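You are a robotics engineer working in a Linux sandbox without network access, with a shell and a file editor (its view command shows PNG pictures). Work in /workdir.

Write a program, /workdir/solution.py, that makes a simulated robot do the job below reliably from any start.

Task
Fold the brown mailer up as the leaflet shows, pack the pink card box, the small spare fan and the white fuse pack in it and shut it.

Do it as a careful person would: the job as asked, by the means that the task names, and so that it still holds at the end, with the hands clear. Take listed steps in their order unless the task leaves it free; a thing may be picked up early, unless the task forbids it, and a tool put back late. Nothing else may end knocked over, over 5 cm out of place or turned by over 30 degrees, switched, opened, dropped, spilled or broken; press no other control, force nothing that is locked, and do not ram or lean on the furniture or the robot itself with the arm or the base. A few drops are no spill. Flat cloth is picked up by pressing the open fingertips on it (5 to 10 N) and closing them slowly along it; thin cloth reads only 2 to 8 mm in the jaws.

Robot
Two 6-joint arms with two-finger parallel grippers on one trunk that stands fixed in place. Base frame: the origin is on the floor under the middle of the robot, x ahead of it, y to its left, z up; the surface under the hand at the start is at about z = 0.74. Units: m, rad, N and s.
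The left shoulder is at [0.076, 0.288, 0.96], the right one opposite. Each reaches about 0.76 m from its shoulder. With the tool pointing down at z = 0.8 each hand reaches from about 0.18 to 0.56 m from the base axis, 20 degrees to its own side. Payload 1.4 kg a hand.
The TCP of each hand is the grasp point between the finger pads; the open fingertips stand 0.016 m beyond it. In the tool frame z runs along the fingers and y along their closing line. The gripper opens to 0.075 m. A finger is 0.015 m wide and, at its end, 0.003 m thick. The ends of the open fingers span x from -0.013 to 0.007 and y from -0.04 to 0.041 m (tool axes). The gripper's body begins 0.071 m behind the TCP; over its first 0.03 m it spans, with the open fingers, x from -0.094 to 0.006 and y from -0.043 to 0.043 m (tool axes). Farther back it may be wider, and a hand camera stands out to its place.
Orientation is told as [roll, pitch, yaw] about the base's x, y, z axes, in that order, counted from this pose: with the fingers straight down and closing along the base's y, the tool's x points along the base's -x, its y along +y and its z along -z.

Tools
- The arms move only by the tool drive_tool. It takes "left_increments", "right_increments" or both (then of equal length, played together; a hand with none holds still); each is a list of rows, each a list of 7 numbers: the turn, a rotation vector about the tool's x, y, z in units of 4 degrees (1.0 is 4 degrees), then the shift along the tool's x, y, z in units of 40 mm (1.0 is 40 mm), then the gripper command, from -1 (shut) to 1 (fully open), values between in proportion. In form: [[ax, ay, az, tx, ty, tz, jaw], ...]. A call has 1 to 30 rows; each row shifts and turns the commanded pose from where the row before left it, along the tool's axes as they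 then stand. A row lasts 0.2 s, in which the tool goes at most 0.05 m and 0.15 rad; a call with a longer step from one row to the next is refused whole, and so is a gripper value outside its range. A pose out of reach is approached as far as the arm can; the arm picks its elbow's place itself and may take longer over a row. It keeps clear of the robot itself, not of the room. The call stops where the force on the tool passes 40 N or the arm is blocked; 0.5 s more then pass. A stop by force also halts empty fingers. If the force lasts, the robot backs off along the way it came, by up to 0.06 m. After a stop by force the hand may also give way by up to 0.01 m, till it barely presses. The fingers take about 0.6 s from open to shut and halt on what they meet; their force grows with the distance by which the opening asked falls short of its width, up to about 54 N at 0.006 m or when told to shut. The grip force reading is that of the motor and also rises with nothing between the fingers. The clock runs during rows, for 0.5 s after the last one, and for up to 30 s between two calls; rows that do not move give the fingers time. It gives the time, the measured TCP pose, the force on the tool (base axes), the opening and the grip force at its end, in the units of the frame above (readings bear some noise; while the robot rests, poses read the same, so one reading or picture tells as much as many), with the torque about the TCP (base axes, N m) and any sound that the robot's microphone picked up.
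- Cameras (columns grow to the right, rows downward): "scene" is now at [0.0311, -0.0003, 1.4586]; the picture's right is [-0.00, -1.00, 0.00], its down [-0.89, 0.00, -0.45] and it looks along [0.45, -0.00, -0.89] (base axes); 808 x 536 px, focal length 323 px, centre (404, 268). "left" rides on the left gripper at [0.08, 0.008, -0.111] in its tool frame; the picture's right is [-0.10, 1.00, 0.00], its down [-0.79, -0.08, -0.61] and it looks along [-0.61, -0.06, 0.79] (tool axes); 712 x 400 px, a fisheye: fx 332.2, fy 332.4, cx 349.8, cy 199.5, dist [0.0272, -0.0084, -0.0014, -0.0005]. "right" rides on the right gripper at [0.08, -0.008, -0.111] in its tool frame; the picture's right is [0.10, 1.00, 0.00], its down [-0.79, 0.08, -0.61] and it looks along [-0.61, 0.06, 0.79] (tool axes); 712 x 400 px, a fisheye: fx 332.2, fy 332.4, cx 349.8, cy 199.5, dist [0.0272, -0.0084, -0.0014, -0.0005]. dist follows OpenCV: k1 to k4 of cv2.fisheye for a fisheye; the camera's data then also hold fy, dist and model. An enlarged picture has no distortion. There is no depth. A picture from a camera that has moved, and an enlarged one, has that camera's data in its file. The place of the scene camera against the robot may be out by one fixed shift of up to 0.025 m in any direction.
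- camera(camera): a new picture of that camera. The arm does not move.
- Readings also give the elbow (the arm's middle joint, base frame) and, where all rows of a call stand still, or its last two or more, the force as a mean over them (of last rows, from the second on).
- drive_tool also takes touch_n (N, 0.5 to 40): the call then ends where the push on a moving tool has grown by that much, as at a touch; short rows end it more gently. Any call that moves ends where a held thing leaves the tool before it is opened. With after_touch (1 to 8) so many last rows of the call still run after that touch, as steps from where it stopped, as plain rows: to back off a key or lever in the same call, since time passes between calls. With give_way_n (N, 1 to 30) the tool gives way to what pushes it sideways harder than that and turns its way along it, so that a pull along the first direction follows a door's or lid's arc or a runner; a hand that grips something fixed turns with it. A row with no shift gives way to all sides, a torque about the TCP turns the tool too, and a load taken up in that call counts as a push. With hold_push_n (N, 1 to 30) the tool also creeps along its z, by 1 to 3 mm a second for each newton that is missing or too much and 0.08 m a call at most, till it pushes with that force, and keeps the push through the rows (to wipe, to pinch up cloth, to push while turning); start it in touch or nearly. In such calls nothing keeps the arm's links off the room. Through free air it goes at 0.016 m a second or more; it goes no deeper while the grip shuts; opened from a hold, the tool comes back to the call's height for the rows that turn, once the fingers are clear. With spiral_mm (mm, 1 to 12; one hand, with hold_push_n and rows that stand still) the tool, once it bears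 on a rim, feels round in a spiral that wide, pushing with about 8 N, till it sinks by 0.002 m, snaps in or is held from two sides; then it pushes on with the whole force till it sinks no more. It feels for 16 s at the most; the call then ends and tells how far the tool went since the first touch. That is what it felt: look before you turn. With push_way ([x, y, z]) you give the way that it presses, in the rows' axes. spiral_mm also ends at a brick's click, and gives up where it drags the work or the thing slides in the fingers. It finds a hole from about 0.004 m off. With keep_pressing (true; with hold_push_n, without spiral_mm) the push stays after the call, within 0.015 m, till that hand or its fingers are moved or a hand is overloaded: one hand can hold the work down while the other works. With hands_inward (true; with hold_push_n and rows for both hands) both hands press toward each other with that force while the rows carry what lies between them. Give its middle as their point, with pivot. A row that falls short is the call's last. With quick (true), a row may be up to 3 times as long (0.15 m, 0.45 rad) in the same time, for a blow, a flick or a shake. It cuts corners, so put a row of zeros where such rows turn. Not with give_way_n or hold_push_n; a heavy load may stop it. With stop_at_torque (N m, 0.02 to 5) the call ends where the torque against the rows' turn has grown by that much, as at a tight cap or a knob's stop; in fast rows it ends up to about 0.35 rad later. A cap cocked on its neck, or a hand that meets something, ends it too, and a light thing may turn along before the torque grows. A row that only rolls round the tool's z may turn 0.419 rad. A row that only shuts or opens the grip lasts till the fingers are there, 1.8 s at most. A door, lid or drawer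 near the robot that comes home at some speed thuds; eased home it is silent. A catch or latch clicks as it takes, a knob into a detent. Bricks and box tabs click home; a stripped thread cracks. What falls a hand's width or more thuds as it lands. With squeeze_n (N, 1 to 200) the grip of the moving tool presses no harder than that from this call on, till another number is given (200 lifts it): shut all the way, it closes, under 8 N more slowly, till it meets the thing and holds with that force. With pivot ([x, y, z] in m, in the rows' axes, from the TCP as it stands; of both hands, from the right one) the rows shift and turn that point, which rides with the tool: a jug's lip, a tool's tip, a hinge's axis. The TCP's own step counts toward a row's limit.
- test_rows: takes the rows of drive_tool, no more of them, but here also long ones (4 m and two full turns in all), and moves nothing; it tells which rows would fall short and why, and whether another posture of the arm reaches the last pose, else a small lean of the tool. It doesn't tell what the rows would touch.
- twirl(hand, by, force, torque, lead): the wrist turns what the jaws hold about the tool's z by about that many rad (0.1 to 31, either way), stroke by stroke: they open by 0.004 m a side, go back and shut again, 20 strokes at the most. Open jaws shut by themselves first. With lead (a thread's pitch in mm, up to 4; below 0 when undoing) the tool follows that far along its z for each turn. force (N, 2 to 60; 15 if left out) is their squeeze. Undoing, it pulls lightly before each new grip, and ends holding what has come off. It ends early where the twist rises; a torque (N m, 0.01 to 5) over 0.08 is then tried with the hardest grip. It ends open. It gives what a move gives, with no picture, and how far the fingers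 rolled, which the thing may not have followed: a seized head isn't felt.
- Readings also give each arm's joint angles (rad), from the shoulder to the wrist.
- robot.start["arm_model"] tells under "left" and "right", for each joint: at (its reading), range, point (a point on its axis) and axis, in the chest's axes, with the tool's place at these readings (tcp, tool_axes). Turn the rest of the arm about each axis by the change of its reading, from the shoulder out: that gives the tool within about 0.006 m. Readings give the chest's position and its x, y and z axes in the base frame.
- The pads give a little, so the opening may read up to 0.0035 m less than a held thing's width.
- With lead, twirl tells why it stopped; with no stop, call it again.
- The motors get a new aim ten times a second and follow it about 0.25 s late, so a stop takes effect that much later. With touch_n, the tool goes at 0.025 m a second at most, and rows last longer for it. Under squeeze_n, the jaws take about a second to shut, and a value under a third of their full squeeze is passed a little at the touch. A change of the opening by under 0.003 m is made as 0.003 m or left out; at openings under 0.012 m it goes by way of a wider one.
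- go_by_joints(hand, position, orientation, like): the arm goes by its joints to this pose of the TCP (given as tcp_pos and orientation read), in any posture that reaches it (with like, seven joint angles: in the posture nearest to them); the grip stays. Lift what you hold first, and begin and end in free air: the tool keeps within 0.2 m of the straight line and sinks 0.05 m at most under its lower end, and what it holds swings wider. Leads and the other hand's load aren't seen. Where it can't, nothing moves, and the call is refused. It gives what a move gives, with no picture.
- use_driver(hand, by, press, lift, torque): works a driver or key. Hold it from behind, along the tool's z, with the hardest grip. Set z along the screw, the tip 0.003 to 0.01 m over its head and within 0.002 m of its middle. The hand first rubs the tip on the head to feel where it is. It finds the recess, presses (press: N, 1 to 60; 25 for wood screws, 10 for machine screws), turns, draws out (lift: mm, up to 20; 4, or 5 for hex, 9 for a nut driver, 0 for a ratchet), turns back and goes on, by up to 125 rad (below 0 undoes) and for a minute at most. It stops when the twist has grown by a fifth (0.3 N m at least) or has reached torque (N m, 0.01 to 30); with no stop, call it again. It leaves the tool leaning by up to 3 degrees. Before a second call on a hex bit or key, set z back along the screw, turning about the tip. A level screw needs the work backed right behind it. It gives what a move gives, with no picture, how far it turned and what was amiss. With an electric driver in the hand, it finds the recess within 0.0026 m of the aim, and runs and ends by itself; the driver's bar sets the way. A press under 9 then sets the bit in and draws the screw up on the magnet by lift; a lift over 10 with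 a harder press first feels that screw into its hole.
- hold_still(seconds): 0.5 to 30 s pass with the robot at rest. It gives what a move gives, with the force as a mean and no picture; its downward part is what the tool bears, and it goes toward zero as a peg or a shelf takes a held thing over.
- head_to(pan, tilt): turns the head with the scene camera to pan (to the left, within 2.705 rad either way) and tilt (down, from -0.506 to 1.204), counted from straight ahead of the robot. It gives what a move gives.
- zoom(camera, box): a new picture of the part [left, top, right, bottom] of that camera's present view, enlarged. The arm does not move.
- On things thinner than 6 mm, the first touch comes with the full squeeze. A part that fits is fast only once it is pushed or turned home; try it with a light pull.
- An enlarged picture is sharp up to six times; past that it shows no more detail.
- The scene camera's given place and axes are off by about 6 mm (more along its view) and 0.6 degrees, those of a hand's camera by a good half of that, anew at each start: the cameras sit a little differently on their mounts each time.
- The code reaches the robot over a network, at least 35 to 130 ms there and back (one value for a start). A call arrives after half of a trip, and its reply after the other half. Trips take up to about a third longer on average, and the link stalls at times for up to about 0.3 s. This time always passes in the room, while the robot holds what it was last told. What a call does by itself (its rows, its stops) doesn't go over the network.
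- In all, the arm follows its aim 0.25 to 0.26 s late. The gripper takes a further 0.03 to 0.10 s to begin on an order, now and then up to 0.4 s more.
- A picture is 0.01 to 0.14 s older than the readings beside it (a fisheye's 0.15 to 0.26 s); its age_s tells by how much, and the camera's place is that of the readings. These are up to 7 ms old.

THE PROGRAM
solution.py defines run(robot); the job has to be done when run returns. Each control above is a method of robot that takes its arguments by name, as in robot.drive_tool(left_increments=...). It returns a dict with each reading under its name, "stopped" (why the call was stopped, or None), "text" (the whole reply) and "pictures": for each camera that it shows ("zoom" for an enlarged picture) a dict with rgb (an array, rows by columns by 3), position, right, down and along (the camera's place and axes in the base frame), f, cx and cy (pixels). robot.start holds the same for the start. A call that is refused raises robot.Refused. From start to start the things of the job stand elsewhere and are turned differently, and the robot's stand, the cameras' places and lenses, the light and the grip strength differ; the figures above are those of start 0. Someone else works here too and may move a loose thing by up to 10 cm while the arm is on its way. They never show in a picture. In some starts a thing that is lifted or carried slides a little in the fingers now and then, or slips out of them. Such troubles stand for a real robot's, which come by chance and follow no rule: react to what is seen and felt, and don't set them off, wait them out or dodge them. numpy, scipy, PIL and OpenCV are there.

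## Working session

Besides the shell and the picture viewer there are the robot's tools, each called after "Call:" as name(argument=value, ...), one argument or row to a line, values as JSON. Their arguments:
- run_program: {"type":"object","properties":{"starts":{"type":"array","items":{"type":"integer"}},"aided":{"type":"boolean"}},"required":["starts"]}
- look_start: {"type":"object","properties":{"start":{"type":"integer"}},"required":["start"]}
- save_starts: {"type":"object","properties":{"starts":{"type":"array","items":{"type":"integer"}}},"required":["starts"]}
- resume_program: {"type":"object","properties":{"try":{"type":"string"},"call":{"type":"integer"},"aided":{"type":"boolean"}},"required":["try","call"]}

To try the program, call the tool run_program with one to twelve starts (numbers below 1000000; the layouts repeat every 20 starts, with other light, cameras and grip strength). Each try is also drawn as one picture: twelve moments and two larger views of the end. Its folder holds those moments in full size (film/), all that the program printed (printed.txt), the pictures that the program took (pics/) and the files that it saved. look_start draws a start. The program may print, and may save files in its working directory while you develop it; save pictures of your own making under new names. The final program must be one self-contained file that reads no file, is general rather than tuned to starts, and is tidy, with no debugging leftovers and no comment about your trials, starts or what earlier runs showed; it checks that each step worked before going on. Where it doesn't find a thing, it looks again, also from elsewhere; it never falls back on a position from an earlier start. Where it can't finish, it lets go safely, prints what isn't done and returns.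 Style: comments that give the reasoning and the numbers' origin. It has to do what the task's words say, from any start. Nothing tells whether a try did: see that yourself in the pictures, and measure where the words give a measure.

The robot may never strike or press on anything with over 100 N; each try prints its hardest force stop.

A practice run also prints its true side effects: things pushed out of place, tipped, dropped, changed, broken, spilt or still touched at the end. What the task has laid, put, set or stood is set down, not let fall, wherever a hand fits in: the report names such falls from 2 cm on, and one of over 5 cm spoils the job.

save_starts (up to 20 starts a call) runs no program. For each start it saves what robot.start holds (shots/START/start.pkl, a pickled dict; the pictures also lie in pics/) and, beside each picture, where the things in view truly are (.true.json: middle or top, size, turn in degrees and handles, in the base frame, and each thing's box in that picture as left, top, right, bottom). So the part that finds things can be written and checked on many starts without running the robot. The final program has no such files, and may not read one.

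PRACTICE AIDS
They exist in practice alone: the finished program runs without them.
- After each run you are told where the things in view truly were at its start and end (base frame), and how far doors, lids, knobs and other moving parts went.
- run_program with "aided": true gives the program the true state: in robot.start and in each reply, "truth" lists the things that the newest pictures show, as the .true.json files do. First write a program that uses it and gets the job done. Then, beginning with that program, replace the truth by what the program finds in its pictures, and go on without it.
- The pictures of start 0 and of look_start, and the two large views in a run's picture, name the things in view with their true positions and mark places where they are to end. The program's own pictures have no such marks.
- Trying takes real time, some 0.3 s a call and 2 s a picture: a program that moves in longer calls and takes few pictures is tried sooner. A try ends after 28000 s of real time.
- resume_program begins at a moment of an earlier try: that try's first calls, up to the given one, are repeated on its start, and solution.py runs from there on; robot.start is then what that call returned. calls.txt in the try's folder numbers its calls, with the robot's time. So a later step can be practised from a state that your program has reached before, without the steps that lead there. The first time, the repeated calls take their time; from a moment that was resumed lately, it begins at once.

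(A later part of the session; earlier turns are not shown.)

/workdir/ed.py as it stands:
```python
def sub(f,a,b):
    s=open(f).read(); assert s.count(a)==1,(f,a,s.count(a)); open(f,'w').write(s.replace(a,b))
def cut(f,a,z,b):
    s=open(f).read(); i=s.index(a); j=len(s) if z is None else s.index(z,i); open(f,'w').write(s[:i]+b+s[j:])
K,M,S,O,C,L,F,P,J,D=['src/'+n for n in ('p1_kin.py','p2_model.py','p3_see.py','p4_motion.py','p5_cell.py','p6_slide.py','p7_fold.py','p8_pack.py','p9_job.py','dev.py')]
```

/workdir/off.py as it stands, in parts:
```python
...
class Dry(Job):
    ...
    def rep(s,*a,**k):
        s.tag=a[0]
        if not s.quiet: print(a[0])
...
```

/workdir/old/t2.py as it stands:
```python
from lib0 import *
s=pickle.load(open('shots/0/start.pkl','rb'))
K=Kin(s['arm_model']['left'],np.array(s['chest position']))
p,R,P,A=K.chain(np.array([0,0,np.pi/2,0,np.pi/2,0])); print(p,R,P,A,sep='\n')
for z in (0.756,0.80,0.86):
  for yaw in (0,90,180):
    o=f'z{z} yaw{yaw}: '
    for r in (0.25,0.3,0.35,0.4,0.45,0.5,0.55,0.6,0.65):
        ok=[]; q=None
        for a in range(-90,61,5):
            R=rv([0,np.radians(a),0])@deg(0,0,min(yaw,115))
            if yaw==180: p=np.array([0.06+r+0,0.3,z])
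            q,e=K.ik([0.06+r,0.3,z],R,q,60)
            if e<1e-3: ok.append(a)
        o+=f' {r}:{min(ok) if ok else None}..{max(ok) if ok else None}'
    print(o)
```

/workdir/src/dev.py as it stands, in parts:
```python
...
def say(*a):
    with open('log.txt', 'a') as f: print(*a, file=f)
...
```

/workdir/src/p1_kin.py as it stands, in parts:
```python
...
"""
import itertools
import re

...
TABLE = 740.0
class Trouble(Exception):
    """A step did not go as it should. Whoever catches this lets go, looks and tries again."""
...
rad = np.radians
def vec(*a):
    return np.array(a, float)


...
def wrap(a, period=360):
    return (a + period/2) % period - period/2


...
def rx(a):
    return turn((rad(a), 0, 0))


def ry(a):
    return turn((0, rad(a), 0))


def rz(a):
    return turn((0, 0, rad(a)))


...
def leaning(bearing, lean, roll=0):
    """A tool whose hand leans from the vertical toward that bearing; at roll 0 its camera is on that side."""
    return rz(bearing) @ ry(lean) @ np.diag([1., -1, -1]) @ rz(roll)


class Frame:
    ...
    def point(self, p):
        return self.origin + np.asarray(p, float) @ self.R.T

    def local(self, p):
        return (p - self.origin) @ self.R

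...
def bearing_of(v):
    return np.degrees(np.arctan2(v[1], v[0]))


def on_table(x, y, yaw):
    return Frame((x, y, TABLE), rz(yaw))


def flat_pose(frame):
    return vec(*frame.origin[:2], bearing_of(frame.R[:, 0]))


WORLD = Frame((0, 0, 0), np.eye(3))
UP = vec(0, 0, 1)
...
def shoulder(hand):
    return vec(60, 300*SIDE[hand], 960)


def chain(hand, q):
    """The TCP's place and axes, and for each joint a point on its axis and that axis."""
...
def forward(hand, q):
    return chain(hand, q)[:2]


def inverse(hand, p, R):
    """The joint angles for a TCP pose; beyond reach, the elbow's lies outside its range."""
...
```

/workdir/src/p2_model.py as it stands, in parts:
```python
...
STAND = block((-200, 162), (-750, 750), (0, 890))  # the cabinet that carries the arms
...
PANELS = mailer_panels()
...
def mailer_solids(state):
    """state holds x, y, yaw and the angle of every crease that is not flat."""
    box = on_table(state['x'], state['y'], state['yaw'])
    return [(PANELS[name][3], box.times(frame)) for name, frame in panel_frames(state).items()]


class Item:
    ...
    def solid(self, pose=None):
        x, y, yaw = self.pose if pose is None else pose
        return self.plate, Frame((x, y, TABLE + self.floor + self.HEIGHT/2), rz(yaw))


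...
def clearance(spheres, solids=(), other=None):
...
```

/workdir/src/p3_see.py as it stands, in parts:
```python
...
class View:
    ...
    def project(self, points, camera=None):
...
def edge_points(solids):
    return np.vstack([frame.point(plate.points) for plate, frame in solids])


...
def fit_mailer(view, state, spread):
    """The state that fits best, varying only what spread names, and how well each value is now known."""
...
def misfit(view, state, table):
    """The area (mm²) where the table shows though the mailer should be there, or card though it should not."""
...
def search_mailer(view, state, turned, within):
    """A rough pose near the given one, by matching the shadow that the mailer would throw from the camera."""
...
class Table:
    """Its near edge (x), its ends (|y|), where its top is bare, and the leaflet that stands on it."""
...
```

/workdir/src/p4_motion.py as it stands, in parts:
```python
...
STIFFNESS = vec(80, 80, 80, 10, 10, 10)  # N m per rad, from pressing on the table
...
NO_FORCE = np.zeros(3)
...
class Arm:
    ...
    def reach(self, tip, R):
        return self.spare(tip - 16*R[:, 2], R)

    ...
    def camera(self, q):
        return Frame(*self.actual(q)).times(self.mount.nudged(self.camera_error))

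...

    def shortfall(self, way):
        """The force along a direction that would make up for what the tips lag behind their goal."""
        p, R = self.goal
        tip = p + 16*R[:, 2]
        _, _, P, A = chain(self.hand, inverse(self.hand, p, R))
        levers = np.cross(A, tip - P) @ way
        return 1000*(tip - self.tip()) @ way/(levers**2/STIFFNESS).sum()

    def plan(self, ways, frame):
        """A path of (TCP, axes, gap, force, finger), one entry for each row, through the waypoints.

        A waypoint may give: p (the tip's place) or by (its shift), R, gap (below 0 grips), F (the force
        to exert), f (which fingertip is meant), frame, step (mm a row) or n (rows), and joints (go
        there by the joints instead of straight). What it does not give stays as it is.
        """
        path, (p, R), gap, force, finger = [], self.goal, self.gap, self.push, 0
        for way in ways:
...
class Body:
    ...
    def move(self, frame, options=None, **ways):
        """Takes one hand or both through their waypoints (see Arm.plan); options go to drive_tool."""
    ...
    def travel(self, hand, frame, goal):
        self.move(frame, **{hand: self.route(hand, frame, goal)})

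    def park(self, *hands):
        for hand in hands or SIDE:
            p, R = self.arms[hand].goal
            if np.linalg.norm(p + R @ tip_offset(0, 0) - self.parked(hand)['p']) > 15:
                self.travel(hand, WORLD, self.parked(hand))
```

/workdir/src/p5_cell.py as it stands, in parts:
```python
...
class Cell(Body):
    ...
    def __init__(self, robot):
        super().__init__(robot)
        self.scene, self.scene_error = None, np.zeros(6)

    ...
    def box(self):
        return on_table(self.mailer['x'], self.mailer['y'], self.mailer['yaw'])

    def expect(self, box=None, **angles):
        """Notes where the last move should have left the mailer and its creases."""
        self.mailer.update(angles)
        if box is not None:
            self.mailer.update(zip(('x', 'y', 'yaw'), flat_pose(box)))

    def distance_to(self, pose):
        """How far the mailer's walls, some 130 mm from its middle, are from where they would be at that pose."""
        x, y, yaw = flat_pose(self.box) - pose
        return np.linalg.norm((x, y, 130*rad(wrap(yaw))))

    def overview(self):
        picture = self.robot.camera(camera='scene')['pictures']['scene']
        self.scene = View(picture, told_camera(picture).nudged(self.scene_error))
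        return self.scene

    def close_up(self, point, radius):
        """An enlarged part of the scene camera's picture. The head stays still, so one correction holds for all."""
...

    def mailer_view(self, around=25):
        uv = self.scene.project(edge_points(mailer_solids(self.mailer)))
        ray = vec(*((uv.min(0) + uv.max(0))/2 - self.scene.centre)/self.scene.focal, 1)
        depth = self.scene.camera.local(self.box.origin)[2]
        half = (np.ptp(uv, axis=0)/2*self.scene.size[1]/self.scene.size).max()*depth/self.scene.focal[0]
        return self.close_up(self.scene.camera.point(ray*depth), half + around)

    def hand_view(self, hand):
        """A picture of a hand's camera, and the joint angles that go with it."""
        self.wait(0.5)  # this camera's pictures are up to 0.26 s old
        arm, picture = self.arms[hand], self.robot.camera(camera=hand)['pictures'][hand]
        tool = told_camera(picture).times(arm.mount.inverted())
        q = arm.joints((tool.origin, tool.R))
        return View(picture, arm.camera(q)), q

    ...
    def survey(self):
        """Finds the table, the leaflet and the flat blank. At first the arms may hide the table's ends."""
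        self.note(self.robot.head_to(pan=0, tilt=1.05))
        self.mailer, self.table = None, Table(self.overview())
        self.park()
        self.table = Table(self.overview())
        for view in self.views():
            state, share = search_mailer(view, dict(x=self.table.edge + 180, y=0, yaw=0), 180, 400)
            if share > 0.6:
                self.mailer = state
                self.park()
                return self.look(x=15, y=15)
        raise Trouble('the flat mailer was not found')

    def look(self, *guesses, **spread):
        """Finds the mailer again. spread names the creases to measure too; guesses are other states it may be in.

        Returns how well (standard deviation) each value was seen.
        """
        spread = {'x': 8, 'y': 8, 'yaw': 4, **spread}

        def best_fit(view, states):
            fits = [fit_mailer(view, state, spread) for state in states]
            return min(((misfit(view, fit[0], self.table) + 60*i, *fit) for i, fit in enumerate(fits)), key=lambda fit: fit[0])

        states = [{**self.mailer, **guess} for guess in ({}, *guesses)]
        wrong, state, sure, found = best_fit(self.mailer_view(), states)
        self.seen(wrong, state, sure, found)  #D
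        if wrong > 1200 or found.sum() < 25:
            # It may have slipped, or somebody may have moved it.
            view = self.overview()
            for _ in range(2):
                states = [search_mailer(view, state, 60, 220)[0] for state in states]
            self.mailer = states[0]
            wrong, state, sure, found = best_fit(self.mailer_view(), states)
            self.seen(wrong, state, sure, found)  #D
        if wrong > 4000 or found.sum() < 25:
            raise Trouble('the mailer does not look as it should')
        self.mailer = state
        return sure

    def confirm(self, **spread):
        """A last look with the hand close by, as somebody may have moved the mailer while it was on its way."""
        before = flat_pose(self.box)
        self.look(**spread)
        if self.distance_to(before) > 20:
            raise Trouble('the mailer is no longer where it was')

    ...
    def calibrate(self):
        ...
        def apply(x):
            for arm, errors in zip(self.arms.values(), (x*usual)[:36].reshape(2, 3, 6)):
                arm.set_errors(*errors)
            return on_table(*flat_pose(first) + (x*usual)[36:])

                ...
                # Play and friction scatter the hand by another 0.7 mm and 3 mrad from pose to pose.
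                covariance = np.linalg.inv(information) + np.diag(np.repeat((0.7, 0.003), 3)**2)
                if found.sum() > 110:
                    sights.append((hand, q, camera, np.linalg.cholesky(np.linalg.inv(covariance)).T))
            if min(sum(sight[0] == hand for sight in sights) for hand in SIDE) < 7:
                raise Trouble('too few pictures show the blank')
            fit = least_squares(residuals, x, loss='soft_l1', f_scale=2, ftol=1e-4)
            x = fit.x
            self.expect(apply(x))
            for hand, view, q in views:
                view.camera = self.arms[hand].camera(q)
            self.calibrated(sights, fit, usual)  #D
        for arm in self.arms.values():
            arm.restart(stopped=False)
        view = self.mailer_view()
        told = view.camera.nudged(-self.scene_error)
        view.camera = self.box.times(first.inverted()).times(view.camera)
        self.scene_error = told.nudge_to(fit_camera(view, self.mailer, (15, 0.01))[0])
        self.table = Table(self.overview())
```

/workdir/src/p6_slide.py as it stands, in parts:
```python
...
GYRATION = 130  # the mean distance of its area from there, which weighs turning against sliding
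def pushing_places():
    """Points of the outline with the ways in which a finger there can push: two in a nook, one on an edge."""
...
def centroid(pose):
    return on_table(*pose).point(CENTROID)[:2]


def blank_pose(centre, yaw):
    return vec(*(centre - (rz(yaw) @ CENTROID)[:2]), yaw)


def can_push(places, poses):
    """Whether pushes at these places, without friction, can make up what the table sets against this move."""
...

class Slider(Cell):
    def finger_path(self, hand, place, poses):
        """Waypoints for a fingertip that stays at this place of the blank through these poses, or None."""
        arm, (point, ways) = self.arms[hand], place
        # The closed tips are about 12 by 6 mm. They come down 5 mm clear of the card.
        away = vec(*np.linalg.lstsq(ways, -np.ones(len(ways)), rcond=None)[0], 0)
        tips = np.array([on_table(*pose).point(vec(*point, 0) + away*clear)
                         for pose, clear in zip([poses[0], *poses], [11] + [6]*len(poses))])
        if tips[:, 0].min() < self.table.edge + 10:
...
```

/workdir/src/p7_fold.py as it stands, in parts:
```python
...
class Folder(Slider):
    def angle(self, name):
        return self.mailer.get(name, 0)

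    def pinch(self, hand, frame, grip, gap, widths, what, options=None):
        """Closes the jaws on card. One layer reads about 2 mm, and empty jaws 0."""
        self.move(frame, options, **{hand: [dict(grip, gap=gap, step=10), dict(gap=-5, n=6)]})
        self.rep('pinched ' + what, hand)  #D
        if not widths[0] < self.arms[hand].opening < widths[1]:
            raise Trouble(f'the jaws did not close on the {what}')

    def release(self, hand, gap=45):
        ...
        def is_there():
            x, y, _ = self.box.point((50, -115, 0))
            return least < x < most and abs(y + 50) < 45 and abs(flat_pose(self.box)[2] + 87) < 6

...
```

```bash
cd /workdir
python3 - <<'E'
from ed import *
# ---- compliance
cut(O,"    def shortfall(self, way):","    def plan(self",'''    def compliance(self, tip, R):
        """The matrix that turns a force on the fingertips into their give (mm)."""
        _, _, P, A = chain(self.hand, inverse(self.hand, tip - 16*R[:, 2], R))
        levers = np.cross(A, tip - P)
        return levers.T @ (levers/STIFFNESS[:, None])/1000

    def shortfall(self, way):
        """The force along a direction that would make up for what the tips lag behind their goal."""
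        p, R = self.goal
        tip = p + 16*R[:, 2]
        return (tip - self.tip()) @ way/(way @ self.compliance(tip, R) @ way)

''')
# ---- expect / look
sub(C,"self.scene, self.scene_error = None, np.zeros(6)","self.scene, self.scene_error, self.doubts = None, np.zeros(6), []")
cut(C,"    def expect(self","    def distance_to",'''    def angle(self, name):
        return self.mailer.get(name, 0)

    def expect(self, box=None, otherwise=(), **angles):
        """Notes how a move should leave the mailer. The next look also tries the state before, and 'otherwise'."""
        self.doubts.append(self.mailer)
        self.mailer = {**self.mailer, **angles, **({} if box is None else dict(zip(('x', 'y', 'yaw'), flat_pose(box))))}
        self.doubts += [{**self.mailer, **other} for other in otherwise]

''')
cut(C,"    def mailer_view(self","    def hand_view",'''    def mailer_view(self, states):
        uv = self.scene.project(edge_points([solid for state in states for solid in mailer_solids(state)]))
        ray = vec(*((uv.min(0) + uv.max(0))/2 - self.scene.centre)/self.scene.focal, 1)
        depth = self.scene.camera.local(self.box.origin)[2]
        half = (np.ptp(uv, axis=0)/2*self.scene.size[1]/self.scene.size).max()*depth/self.scene.focal[0]
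        return self.close_up(self.scene.camera.point(ray*depth), min(half + 25, 450))

''')
cut(C,"    def look(self","    def confirm",'''    def look(self, **spread):
        """Finds the mailer again, and measures the creases that are in doubt or are named with their spread."""
        states = [self.mailer, *self.doubts[::-1]]
        changed = {name: 10 for name in PANELS if np.ptp([state.get(name, 0) for state in states])}
        spread = {'x': 8, 'y': 8, 'yaw': 4, **changed, **spread}

        def best_fit(states):
            view = self.mailer_view(states)
            fits = [fit_mailer(view, state, spread) for state in states]
            # A state that hides from the camera is not taken before the expected one.
            return min(((misfit(view, fit[0], self.table) + 60*bool(i), *fit) for i, fit in enumerate(fits)),
                       key=lambda fit: fit[0])

        wrong, state, sure, found = best_fit(states)
        self.seen(wrong, state, sure, found)  #D
        if wrong > 1500 or found.sum() < 25:
            # It may have slipped, or somebody may have moved it.
            view = self.overview()
            for _ in range(2):
                states = [search_mailer(view, state, 60, 220)[0] for state in states]
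            wrong, state, sure, found = best_fit(states)
            self.seen(wrong, state, sure, found)  #D
        if wrong > 4000 or found.sum() < 25:
            raise Trouble('the mailer does not look as it should')
        self.mailer, self.doubts = state, []

''')
sub(C,"self.mailer, self.table = None, Table(self.overview())","self.mailer, self.doubts, self.table = None, [], Table(self.overview())")
sub(C,"            self.expect(apply(x))\n","            self.mailer = dict(zip(('x', 'y', 'yaw'), flat_pose(apply(x))))\n")
sub(C,"view = self.mailer_view()\n        told","view = self.mailer_view([self.mailer])\n        told")
sub(F,'''    def angle(self, name):
        return self.mailer.get(name, 0)

''','')
# ---- sliding
cut(L,"class Slider(Cell):",None,'''def overhang(R, way):
    """How far the closed fingers' flanks and edges lean out in that direction, for each mm of height."""
    edges = np.array([(x, y, -1) for x in (0, -1) for y in (-0.19, 0.19)]) @ R.T
    return (edges @ way/np.maximum(edges[:, 2], 0.01)).max()


def headings(tips):
    steps = np.diff(tips, axis=0)
    return steps/(np.linalg.norm(steps, axis=1)[:, None] + 1)


class Slider(Cell):
    DEPTH = 5  # how far (mm) the tips are sent into the table; the arms keep a height to about 3 mm

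    def finger_path(self, hand, place, poses, solids):
        """How a fingertip can stay at this place of the blank through these poses, or None.

        Gives its points, its orientation, its pressure on the table along the way, and the arm's spheres.
        """
        arm, (point, ways) = self.arms[hand], place
        # The closed tips are about 12 by 6 mm. They come down 5 mm clear of the card.
        away = vec(*np.linalg.lstsq(ways, -np.ones(len(ways)), rcond=None)[0], 0)
        tips = np.array([on_table(*pose).point(vec(*point, 0) + away*clear)
                         for pose, clear in zip([poses[0], *poses], [11] + [6]*len(poses))])
        if tips[:, 0].min() < self.table.edge + 10 or np.linalg.norm(tips - shoulder(hand), axis=1).max() > 690:
            return None
        pushes = [rz(pose[2]) @ (*way, 0) for pose in (poses[0], poses[-1]) for way in ways]
        inward, ends, choices = rz(bearing_of(shoulder(hand) - tips.mean(0))), tips[[1, -1]], []
        for lean, aside, roll in itertools.product((-10, 0, 12, 24, 36), (0, 12, -12), (0, 50, -50, 95, -95)):
            R = inward @ ry(lean) @ rx(aside) @ leaning(0, 0, roll)
            # A face that hangs far over the card rides up on it.
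            over = max(overhang(R, push) for push in pushes)
            if over < 0.8 and all(arm.reach(tip, R) > 0.06 for tip in ends):
                # The table's friction, about as large as the pressure, must not pull the tip down into it:
                # then a small error in height would make the finger either jam or lose touch.
                gives = [UP @ arm.compliance(tip, R) @ (UP - way) for tip, way in zip(tips, headings(tips))]
                if min(gives[1:]) > 1.8:
                    choices.append((min(*gives[1:], 3.5) - 4*max(over, 0.3), R, self.DEPTH/np.maximum(gives, 2.5), over, min(gives[1:])))
        for _, R, pressures, over, give in sorted(choices, key=lambda choice: -choice[0])[:4]:
            spheres = [arm.spheres((tip - 16*R[:, 2], R, 0)) for tip in tips[1:]]
            if all(arm.reach(tip, R) > 0.06 for tip in (*tips, *ends + 40*UP)) \\
                    and min(clearance(s, solids + [STAND]) for s in spheres) > 12:
                return tips + (6.3*abs(R[2, 0]) + 3*abs(R[2, 1]))*UP, R, pressures, spheres, over, give
        return None

    def next_stroke(self, goal, rng):
        """Of many moves of the blank, the one that leaves least to do and that the two fingers can make."""
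        now = flat_pose(self.box)
        turned, shifted = wrap(goal[2] - now[2]), centroid(goal) - centroid(now)
        moves = [(shifted*share + side, np.clip(turned, -most, most))
                 for share in (1, 0.6, 0.3, 0) for most in (60, 45, 30, 18, 0)
                 for side in (np.zeros(2), *rng.normal(0, min(45, 0.6*abs(turned) + 5), (3, 2)))]
        outline = edge_points(mailer_solids(dict(x=0, y=0, yaw=0)))[::3] - TABLE*UP
        solids = [item.solid() for item in self.items if item.pose is not None] + self.table.solids()[2:]

        def to_do(move):
            return np.hypot(np.linalg.norm(shifted - move[0]), rad(turned - move[1])*1.5*GYRATION)

        def room(pose):
            return clearance(np.c_[on_table(*pose).point(outline), np.zeros(len(outline))], solids)

        # Nooks guide the blank better than edges do, and the more so the farther apart they lie.
        places = pushing_places()
        pairs = [(i, k) for i, k in itertools.permutations(range(len(places)), 2)
                 if len(places[i][1]) + len(places[k][1]) > 2]
        pairs.sort(key=lambda pair: -100*sum(len(places[i][1]) for i in pair)
                   - np.linalg.norm(places[pair[0]][0] - places[pair[1]][0]))
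        for shift, spin in sorted(moves, key=to_do):
            length = np.linalg.norm(shift) + 200*rad(abs(spin))
            poses = [blank_pose(centroid(now) + shift*k, now[2] + spin*k)
                     for k in np.linspace(0, 1, int(length/45) + 3)]
            if length < 3 or min(map(room, poses[1:])) < min(12, room(now) - 1) \\
                    or centroid(poses[-1])[0] < self.table.edge + 80:
                continue
            path = functools.cache(lambda hand, i: self.finger_path(hand, places[i], poses, solids))
            for i, k in pairs:
                if can_push((places[i], places[k]), poses) and path('left', i) and path('right', k) \\
                        and min(clearance(a, other=b) for a, b in zip(path('left', i)[3], path('right', k)[3])) > 25:
                    say('   stroke', now, '->', poses[-1], places[i][0], places[k][0], np.round(path('left', i)[4:] + path('right', k)[4:], 2).tolist())  #D
                    return {'left': path('left', i)[:3], 'right': path('right', k)[:3]}, poses
        raise Trouble('there is no way to slide the blank')

    def stroke(self, paths, poses):
        """Pushes the blank from pose to pose for as long as it follows. Each stretch makes up for the last's lag."""
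        offsets = {hand: np.zeros(3) for hand in paths}
        self.move(WORLD, **{hand: [dict(p=tips[0] + 6*UP, n=3), dict(p=tips[0], F=-pressures[0]*UP, n=3)]
                            for hand, (tips, _, pressures) in paths.items()})
        for k, pose in enumerate(poses):
            rows = int(max(np.linalg.norm(tips[k + 1] - tips[k]) for tips, _, _ in paths.values())/6) + 2
            ways = {}
            for hand, (tips, _, pressures) in paths.items():
                lag = tips[k] - self.arms[hand].tip()
                say(f'      {hand[0]} lag', lag, 'along', round(lag @ headings(tips)[max(k - 1, 0)], 1), 'off', offsets[hand], 'N', round(pressures[k], 1))  #D
                offsets[hand] = (offsets[hand] + 0.7*vec(*lag[:2], 2*min(lag[2] + 0.5, 0))).clip(-15, 15)
                force = pressures[k]*(headings(tips)[k] - UP)
                ways[hand] = [dict(F=force, n=2), dict(p=tips[k + 1] + offsets[hand], n=rows)]
            self.move(WORLD, **ways)
            if k:
                self.expect(on_table(*pose))
                self.look()
                if self.distance_to(pose) > 22:
                    break
        say('      end lags', *[tips[k + 1] - self.arms[hand].tip() for hand, (tips, _, _) in paths.items()], 'off by', round(self.distance_to(pose)), k + 1, len(poses))  #D
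        # The lead is taken back before the fingers rise, or they would spring forward.
        self.move(WORLD, **{hand: [dict(p=self.arms[hand].tip(), F=-pressures[k]*UP, n=3),
                                   dict(by=4*UP, F=NO_FORCE, n=2), dict(by=36*UP, n=3)]
                            for hand, (_, _, pressures) in paths.items()})

    def slide_blank(self, goal, is_there):
        rng = np.random.default_rng(len(self.troubles))
        for _ in range(14):
            self.park()
            self.look()
            self.rep('slid')  #D
            if is_there():
                return
            paths, poses = self.next_stroke(goal, rng)
            for hand, (tips, R, _) in paths.items():
                self.travel(hand, WORLD, dict(p=tips[0] + 40*UP, R=R, gap=0))
            self.look()
            if self.distance_to(poses[0]) < 4:
                self.stroke(paths, poses)
        raise Trouble('the blank could not be slid to the edge of the table')


''')
sub(K,"import itertools\n","import functools\nimport itertools\n")
E
cat t2.py; python3 --version
```

```text
from off import *
import off
off.say=lambda *a:LOG.append(a)
rng=np.random.default_rng(int(sys.argv[1]))
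for n in range(int(sys.argv[2])):
    LOG=[]; c=Dry(n%20)
    if n>=20 or int(sys.argv[1]):
        e=rng.choice([250,300,350,400]); c.table=fake_table(e,leaflet=rng.uniform(390,460)); yaw=rng.uniform(-180,180); p=blank_pose((e+rng.uniform(150,200)-(e-250)*.2,rng.uniform(-150,120)),yaw); c.mailer=dict(zip(('x','y','yaw'),p))
    for it,p in zip(c.items,((410,-350,0),(410,350,0),(410,-455,90))):
        it.pose=vec(*p)
        while clearance(np.array([[*it.pose[:2],TABLE,45]]),mailer_solids(c.mailer))<0: it.pose[1]*=1.05
    t=time.time(); p0=flat_pose(c.box); e=c.table.edge
    try: c.slide_blank(vec(max(e+73,342),0,-90),(6,25,6)); r='ok'
    except Trouble as x: r=str(x)
    print(n,e,p0,r,sum('stroke' in a[0] for a in LOG),round(time.time()-t),[a[1:] for a in LOG if 'CLOSE' in a[0]],flat_pose(c.box) if r!='ok' else '',flush=True)
Python 3.13.15
```

```bash
cd /workdir; ls; wc -l src/*; cat mk.sh; cat ed.py; cat src/p1_kin.py
```

```text
cal.pkl
cal2.py
cal3.pkl
cal3.py
cal4.py
cal5.py
calfix.py
chk.py
chk0.py
d1.py
d2.py
d_.py
dev.py
e_.py
ed.py
ex0.py
exp.py
exp_close.py
geo.py
kin.py
last.sh
lay.pkl
lib1.py
mk.sh
model.py
motion.py
o1.txt
o2.txt
off.py
old
opt.py
pack.py
pics
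plan0.py
runs
s1.py
s2.py
s3.py
s4.py
s5.py
see.py
shots
sim.py
solution.py
src
start0
steps.py
t1.py
t2.py
t3.py
t4.py
t_.py
v1
vdev.py
vis0.py
    63 src/dev.py
     2 src/exp.py
   185 src/p1_kin.py
   164 src/p2_model.py
   242 src/p3_see.py
   264 src/p4_motion.py
   203 src/p5_cell.py
   163 src/p6_slide.py
   444 src/p7_fold.py
   154 src/p8_pack.py
    55 src/p9_job.py
  1939 total
# sh mk.sh [run_start mark]  -> dev build of solution.py; with a mark embeds that checkpoint and prints the call to resume from
cat src/p[1-9]*.py src/dev.py src/exp.py > solution.py
if [ -n "$2" ]; then d=$(ls -d runs/$1*); python3 - $d $2 <<'P'
import sys,zlib,base64
d,m=sys.argv[1:]; t=[float(l.split()[2]) for l in open(d+'/log.txt') if l.startswith('MARK '+m+' ')][0]
open('solution.py','a').write("CK=%r\n"%base64.b64encode(zlib.compress(open(f'{d}/ck_{m}.pkl','rb').read())).decode())
print(d,min(((abs(float(l.split()[1])-t),l.strip()) for l in open(d+'/calls.txt') if 'hold_still' in l))[1])
P
fi
def sub(f,a,b):
    s=open(f).read(); assert s.count(a)==1,(f,a,s.count(a)); open(f,'w').write(s.replace(a,b))
def cut(f,a,z,b):
    s=open(f).read(); i=s.index(a); j=len(s) if z is None else s.index(z,i); open(f,'w').write(s[:i]+b+s[j:])
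K,M,S,O,C,L,F,P,J,D=['src/'+n for n in ('p1_kin.py','p2_model.py','p3_see.py','p4_motion.py','p5_cell.py','p6_slide.py','p7_fold.py','p8_pack.py','p9_job.py','dev.py')]
"""Folds the brown mailer, packs the card box, the fan and the fuse pack in it and shuts it.

Lengths are in mm, forces in N and angles in degrees; only joint angles and rotation vectors are
in rad. The mailer's frame lies on the table under the middle of its base: u runs to the right as
seen from the front wall, v toward the lid.

Two facts shape nearly every step. The arms are soft and their readings are off by about 10 mm, so
they are first calibrated against the flat blank, and forces are set by commanding the deflection
that goes with them. And a crease springs back: held at an angle A it comes to rest near
0.65 (A - 11), so whatever has to stand upright by itself is first folded to 145 or more.
"""
import functools
import itertools
import re

import cv2
import numpy as np
from scipy.optimize import least_squares, nnls
from scipy.spatial.transform import Rotation

SIDE = {'left': 1, 'right': -1}
TABLE = 740.0


class Trouble(Exception):
    """A step did not go as it should. Whoever catches this lets go, looks and tries again."""


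# ---------------------------------------------------------------------------------------- geometry

rad = np.radians


def vec(*a):
    return np.array(a, float)


def sind(a):
    return np.sin(rad(a))


def cosd(a):
    return np.cos(rad(a))


def wrap(a, period=360):
    return (a + period/2) % period - period/2


def turn(v):
    return cv2.Rodrigues(np.asarray(v, float))[0]


def rotvec(R):
    return Rotation.from_matrix(R).as_rotvec()


def rx(a):
    return turn((rad(a), 0, 0))


def ry(a):
    return turn((0, rad(a), 0))


def rz(a):
    return turn((0, 0, rad(a)))


def axes(z, x=None, y=None):
    """A tool's orientation from the way its fingers point and, roughly, one more of its axes."""
    z = vec(*z)/np.linalg.norm(z)
    x = np.cross(y, z) if x is None else vec(*x)
    x -= z*(x @ z)
    x /= np.linalg.norm(x)
    return np.c_[x, np.cross(z, x), z]


def leaning(bearing, lean, roll=0):
    """A tool whose hand leans from the vertical toward that bearing; at roll 0 its camera is on that side."""
    return rz(bearing) @ ry(lean) @ np.diag([1., -1, -1]) @ rz(roll)


class Frame:
    def __init__(self, origin, R):
        self.origin, self.R = vec(*origin), R

    def point(self, p):
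        return self.origin + np.asarray(p, float) @ self.R.T

    def local(self, p):
        return (p - self.origin) @ self.R

    def nudged(self, by):
        return Frame(self.origin + by[:3], turn(by[3:]) @ self.R)

    def nudge_to(self, other):
        return np.r_[other.origin - self.origin, rotvec(other.R @ self.R.T)]

    def times(self, other):
        return Frame(self.point(other.origin), self.R @ other.R)

    def inverted(self):
        return Frame(-self.origin @ self.R, self.R.T)

    def mirrored(self, s):
        """Moves are written for the mailer's right side (s = 1); in this frame they serve the left one (-1) too."""
        return Frame(self.origin, self.R*(s, 1, 1))


def bearing_of(v):
    return np.degrees(np.arctan2(v[1], v[0]))


def on_table(x, y, yaw):
    return Frame((x, y, TABLE), rz(yaw))


def flat_pose(frame):
    return vec(*frame.origin[:2], bearing_of(frame.R[:, 0]))


WORLD = Frame((0, 0, 0), np.eye(3))
UP = vec(0, 0, 1)


# -------------------------------------------------------------------------------------- kinematics
# The robot's arm model in closed form: a turn about the vertical, three pitches, a yaw and a roll.

DOWN = np.diag([-1., 1, -1])
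FLANGE = np.array([[0, 0, 1.], [0, 1, 0], [-1, 0, 0]])
WRIST = vec(44, 0, 166.3)  # from the wrist's centre to the TCP, in tool axes
# The joints' ranges; the elbow is kept from stretching out beyond 0.5.
LIMITS = np.array([(-2.5831, 3.0194), (-1.5359, 2.0595), (0.5, 3.0543),
                   (-1.5359, 1.5359), (0.0349, 3.1067), (-2.0595, 2.0595)])


def shoulder(hand):
    return vec(60, 300*SIDE[hand], 960)


def chain(hand, q):
    """The TCP's place and axes, and for each joint a point on its axis and that axis."""
    s, a = SIDE[hand], np.degrees(q)
    base = rz(-s*a[0])
    upper, fore, link = (base @ ry(pitch) for pitch in np.cumsum(a[1:4]) - (0, 90, 90))
    knuckle = link @ rz(s*(a[4] - 90))
    R = knuckle @ rx(-s*a[5]) @ FLANGE
    P = np.cumsum([shoulder(hand), 20*base[:, 0], 264*upper[:, 2], fore @ (245, 0, 60), 74*link[:, 0], (0, 0, 0)], 0)
    return P[5] + R @ WRIST, R, P, np.array([-s*UP, *[base[:, 1]]*3, s*link[:, 2], -s*knuckle[:, 0]])


def forward(hand, q):
    return chain(hand, q)[:2]


def inverse(hand, p, R):
    """The joint angles for a TCP pose; beyond reach, the elbow's lies outside its range."""
    s, w = SIDE[hand], p - R @ WRIST - shoulder(hand)
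    bearing = np.arctan2(w[1], w[0])
    M = turn(-bearing*UP) @ R @ FLANGE.T
    pitch = (np.arctan2(-M[2, 0], M[0, 0]) + np.pi/2) % (2*np.pi) - np.pi/2
    yaw = np.arcsin(np.clip(M[1, 0], -1, 1))
    roll = (turn((0, pitch, 0)) @ turn(yaw*UP)).T @ M[:, 1]
    r, z = np.hypot(w[0], w[1]) - 20 - 74*np.cos(pitch), w[2] + 74*np.sin(pitch)
    upper, fore = 264, np.hypot(245, 60)
    cos_bend = (r*r + z*z - upper**2 - fore**2)/(2*upper*fore)
    bend = np.arccos(np.clip(cos_bend, -1, 1))
    q2 = np.arctan2(r, z) - np.arctan2(fore*np.sin(bend), upper + fore*np.cos(bend))
    q3 = bend + np.arctan2(60, 245) if cos_bend <= 1 else -cos_bend
    return vec(-s*bearing, q2, q3, pitch - q2 - q3 + np.pi/2, np.pi/2 + s*yaw, -s*np.arctan2(roll[2], roll[1]))


def margin(q):
    return min((q - LIMITS[:, 0]).min(), (LIMITS[:, 1] - q).min())


def weight_load(hand, q):
    """The torque of the arm's weight on each joint, as a share of its usual size. The masses (kg) are estimates."""
    _, R, P, A = chain(hand, q)
    centres = np.vstack([(P[1:4] + P[2:5])/2, P[4] + R @ (0, 0, 10), P[4] + R @ (8, 0, 85)])
    moments = np.cross(centres[None] - P[:, None], -9.81e-3*UP)*vec(1.4, 1.0, 0.45, 0.4, 0.75)[:, None]
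    return np.triu(np.einsum('jkd,jd->jk', moments, A), -1).sum(1)/(1, 6, 5, 1.5, 0.5, 0.1)
```

```bash
cd /workdir; cat src/p2_model.py
```

```text
# ------------------------------------------------------------------------------------------ shapes

class Plate:
    """A convex polygon with a thickness: a panel of the mailer, a thing to pack, a piece of furniture."""

    def __init__(self, polygon, thickness, spacing=4.0):
        xy = cv2.convexHull(np.array(polygon, 'f4'))[:, 0].astype(float)
        n, h, d = len(xy), thickness/2, np.roll(xy, -1, 0) - xy
        self.corners = np.vstack([np.c_[xy, np.full(n, w)] for w in (-h, h)])
        outward = np.c_[d[:, 1], -d[:, 0], np.zeros(n)]/np.linalg.norm(d, axis=1)[:, None]
        self.normals, self.offsets = np.vstack([outward, UP, -UP]), np.r_[(outward[:, :2]*xy).sum(1), h, h]
        edges = [(k + i, k + (i + 1) % n) for k in (0, n) for i in range(n)] + [(i, n + i) for i in range(n)]
        points, ways = [], []
        for a, b in self.corners[edges]:
            length = np.linalg.norm(b - a)
            count = int((length - 1)/spacing)
            points += [a + (b - a)*(k + 0.5)/count for k in range(count)]
            ways += [(b - a)/length]*count
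        self.points, self.ways = np.array(points), np.array(ways)

    def distance(self, frame, points):
        """From each point to the plate; a little too small off its corners."""
        return (frame.local(points) @ self.normals.T - self.offsets).max(1)

    def hit(self, frame, eye, points):
        """Whether the ray from the eye through each point meets the plate."""
        eye = frame.local(eye)
        slope = (frame.local(points) - eye) @ self.normals.T
        t = (self.offsets - self.normals @ eye)/np.where(abs(slope) < 1e-9, 1e-9, slope)
        return np.where(slope < 0, t, 0).max(1) < np.where(slope >= 0, t, np.inf).min(1)


def rectangle(length, width):
    return np.array([(-1, -1), (1, -1), (1, 1), (-1, 1)])*(length/2, width/2)


def prism(polygon, bottom, top):
    return Plate(polygon, top - bottom, 300), Frame((top + bottom)/2*UP, np.eye(3))


def block(x, y, z):
    return prism(list(itertools.product(x, y)), *z)


STAND = block((-200, 162), (-750, 750), (0, 890))  # the cabinet that carries the arms
CARD = 2.8


def mailer_panels():
    """Each panel's parent, a point on its crease, the crease's axis and its shape, as measured on the flat blank."""
    def both(half):
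        return half + [(-u, v) for u, v in half]

    panels = {}

    def add(name, parent, point, outline):
        axis = np.cross((*np.sign(point), 0), UP)
        panels[name] = (parent, vec(*point, 0), axis, Plate(outline, CARD))

    add('base', None, (0, 0), both([(88.2, -51.5), (88.2, 51.5)]))
    add('front', 'base', (0, -51.5), both([(86, -51.5), (86, -115)]))
    add('back', 'base', (0, 51.5), both([(86, 51.5), (86, 114.4)]))
    add('lid', 'back', (0, 114.4), both([(78, 114.4), (78, 214.1)]))
    add('tuck', 'lid', (0, 214.1), both([(73, 214.1)] + [(53 + 20*cosd(a), 250.5 + 20*sind(a))
                                                         for a in np.linspace(0, 90, 5)]))
    ear = [(85, 54.8), (129.7, 55.2), (133.2, 59), (133.2, 97), (109.5, 111.3), (85, 113)]
    wing = [(77, 117.5), (89, 119.3), (99.5, 124), (116, 139), (131.7, 160.5), (131.7, 190), (77, 208)]
    for end, s in (('R', 1), ('L', -1)):
        for name, parent, outline in (
                ('front_ear', 'front', [(u, -v) for u, v in ear]), ('back_ear', 'back', ear), ('wing', 'lid', wing),
                ('outer', 'base', [(88.2, -53.3), (151.3, -53.3), (151.3, 53.3), (88.2, 53.3)]),
                ('top', 'outer' + end, [(151.3, -51), (158.1, -51), (158.1, 51), (151.3, 51)]),
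                ('inner', 'top' + end, [(158.1, -49), (220.3, -46.3), (220.3, 46.3), (158.1, 49)])):
            add(name + end, parent, (s*outline[0][0], 0), [(s*u, v) for u, v in outline])
    return panels


PANELS = mailer_panels()


def panel_frames(angles):
    """For each panel, what takes a point of the flat blank (u, v, w off its mid-plane) to its folded place."""
    frames = {'base': Frame(CARD/2*UP, np.eye(3))}
    for name, (parent, point, axis, _) in list(PANELS.items())[1:]:
        R = turn(axis*rad(angles.get(name, 0)))
        frames[name] = frames[parent].times(Frame(point - R @ point, R))
    return frames


def panel(name, **angles):
    return panel_frames(angles)[name]


def mailer_solids(state):
    """state holds x, y, yaw and the angle of every crease that is not flat."""
    box = on_table(state['x'], state['y'], state['yaw'])
    return [(PANELS[name][3], box.times(frame)) for name, frame in panel_frames(state).items()]


class Item:
    """A thing to pack. The jaws span it along its x or y ('spans', as bearings of the camera's side).

    Its place in the tray is at 'u', with the hand's camera toward 'bearing' and one of the 'leans';
    with these the fingers and the camera clear the walls, the lid and the things already packed.
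    """
    HEIGHT = 16

    def __init__(self, name, colour, size, spans, u, bearing, leans):
        self.name, self.colour, self.size, self.spans = name, colour, size, spans
        self.u, self.bearing, self.leans = u, bearing, leans
        self.plate = Plate(rectangle(*size), self.HEIGHT, 2.0)
        self.radius = np.hypot(*size)/2
        self.pose, self.floor = None, 0  # x, y and yaw while they are known, and its height over the table

    def width(self, span):
        return self.size[int(abs(wrap(span, 180)) < 45)]

    def solid(self, pose=None):
        x, y, yaw = self.pose if pose is None else pose
        return self.plate, Frame((x, y, TABLE + self.floor + self.HEIGHT/2), rz(yaw))


def things_to_pack():
    return [Item('pink card box', 'pink', (70, 45), (0, 180), 9, -90, (27,)),
            Item('small spare fan', 'black', (50, 50), (0, 90, 180, 270), -45, 180, (-15, 0, 10)),
            Item('white fuse pack', 'white', (55, 32), (90, 270), 54, 0, (-15, 0, 10))]


def finger_points():
    """One finger in tool axes: a straight edge on the camera's side, a slanted one opposite."""
    profile = np.array([(-64, -94, 20), (-58, -94, 20), (-48, -73, 20), (-30, -54, 14),
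                        (-11, -34, 8), (3, -19, 5.5), (16, -6, 3)]).T
    points = []
    for z in (16, 8, -1, -12, -25, -40, -52, -64):
        slanted, thick = (np.interp(z, profile[0], row) for row in profile[1:])
        points += [(x, y, z, 0) for x in np.linspace(slanted, 6.5, int(2 + (6.5 - slanted)/16)) for y in (0, thick)]
    return np.array(points)


FINGER = finger_points()


def arm_spheres(hand, q, gap):
    """Spheres (x, y, z, radius) round the fingers, palm, motor, camera, wrist and forearm."""
    p, R, P, A = chain(hand, q)
    s, finger = SIDE[hand], FINGER + (0, max(gap, 0)/2, 0, 0)
    tool = np.vstack([finger, finger*(1, -1, 1, 1),
                      [(x, y, -76, 14) for x in range(-80, 0, 18) for y in (-30, -10, 10, 30)],
                      [(-44, 0, z, 31) for z in (-105, -130, -155)],
                      [(x, s*(x + 20)/13, -118, r) for x, r in ((5, 8), (20, 8), (35, 8), (50, 8), (62, 8), (84, 20))]])
    tool[:, :3] = tool[:, :3] @ R.T + p
    forearm = turn(A[1]*rad(13.8)) @ (P[3] - P[2])/252
    return np.vstack([tool, (*(P[4] + 55*s*A[4]), 42), (*P[4], 36), (*(0.6*P[3] + 0.4*P[4] + 40*s*A[4]), 36),
                      (*P[3], 45), [(*(P[3] - forearm*d), 42) for d in range(30, 241, 35)]])


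def clearance(spheres, solids=(), other=None):
    gaps = [(plate.distance(frame, spheres[:, :3]) - spheres[:, 3]).min() for plate, frame in solids]
    if other is not None:
        apart = np.linalg.norm(spheres[:, None, :3] - other[:, :3], axis=2)
        gaps.append((apart - spheres[:, 3:] - other[:, 3]).min())
    return min(gaps)
```

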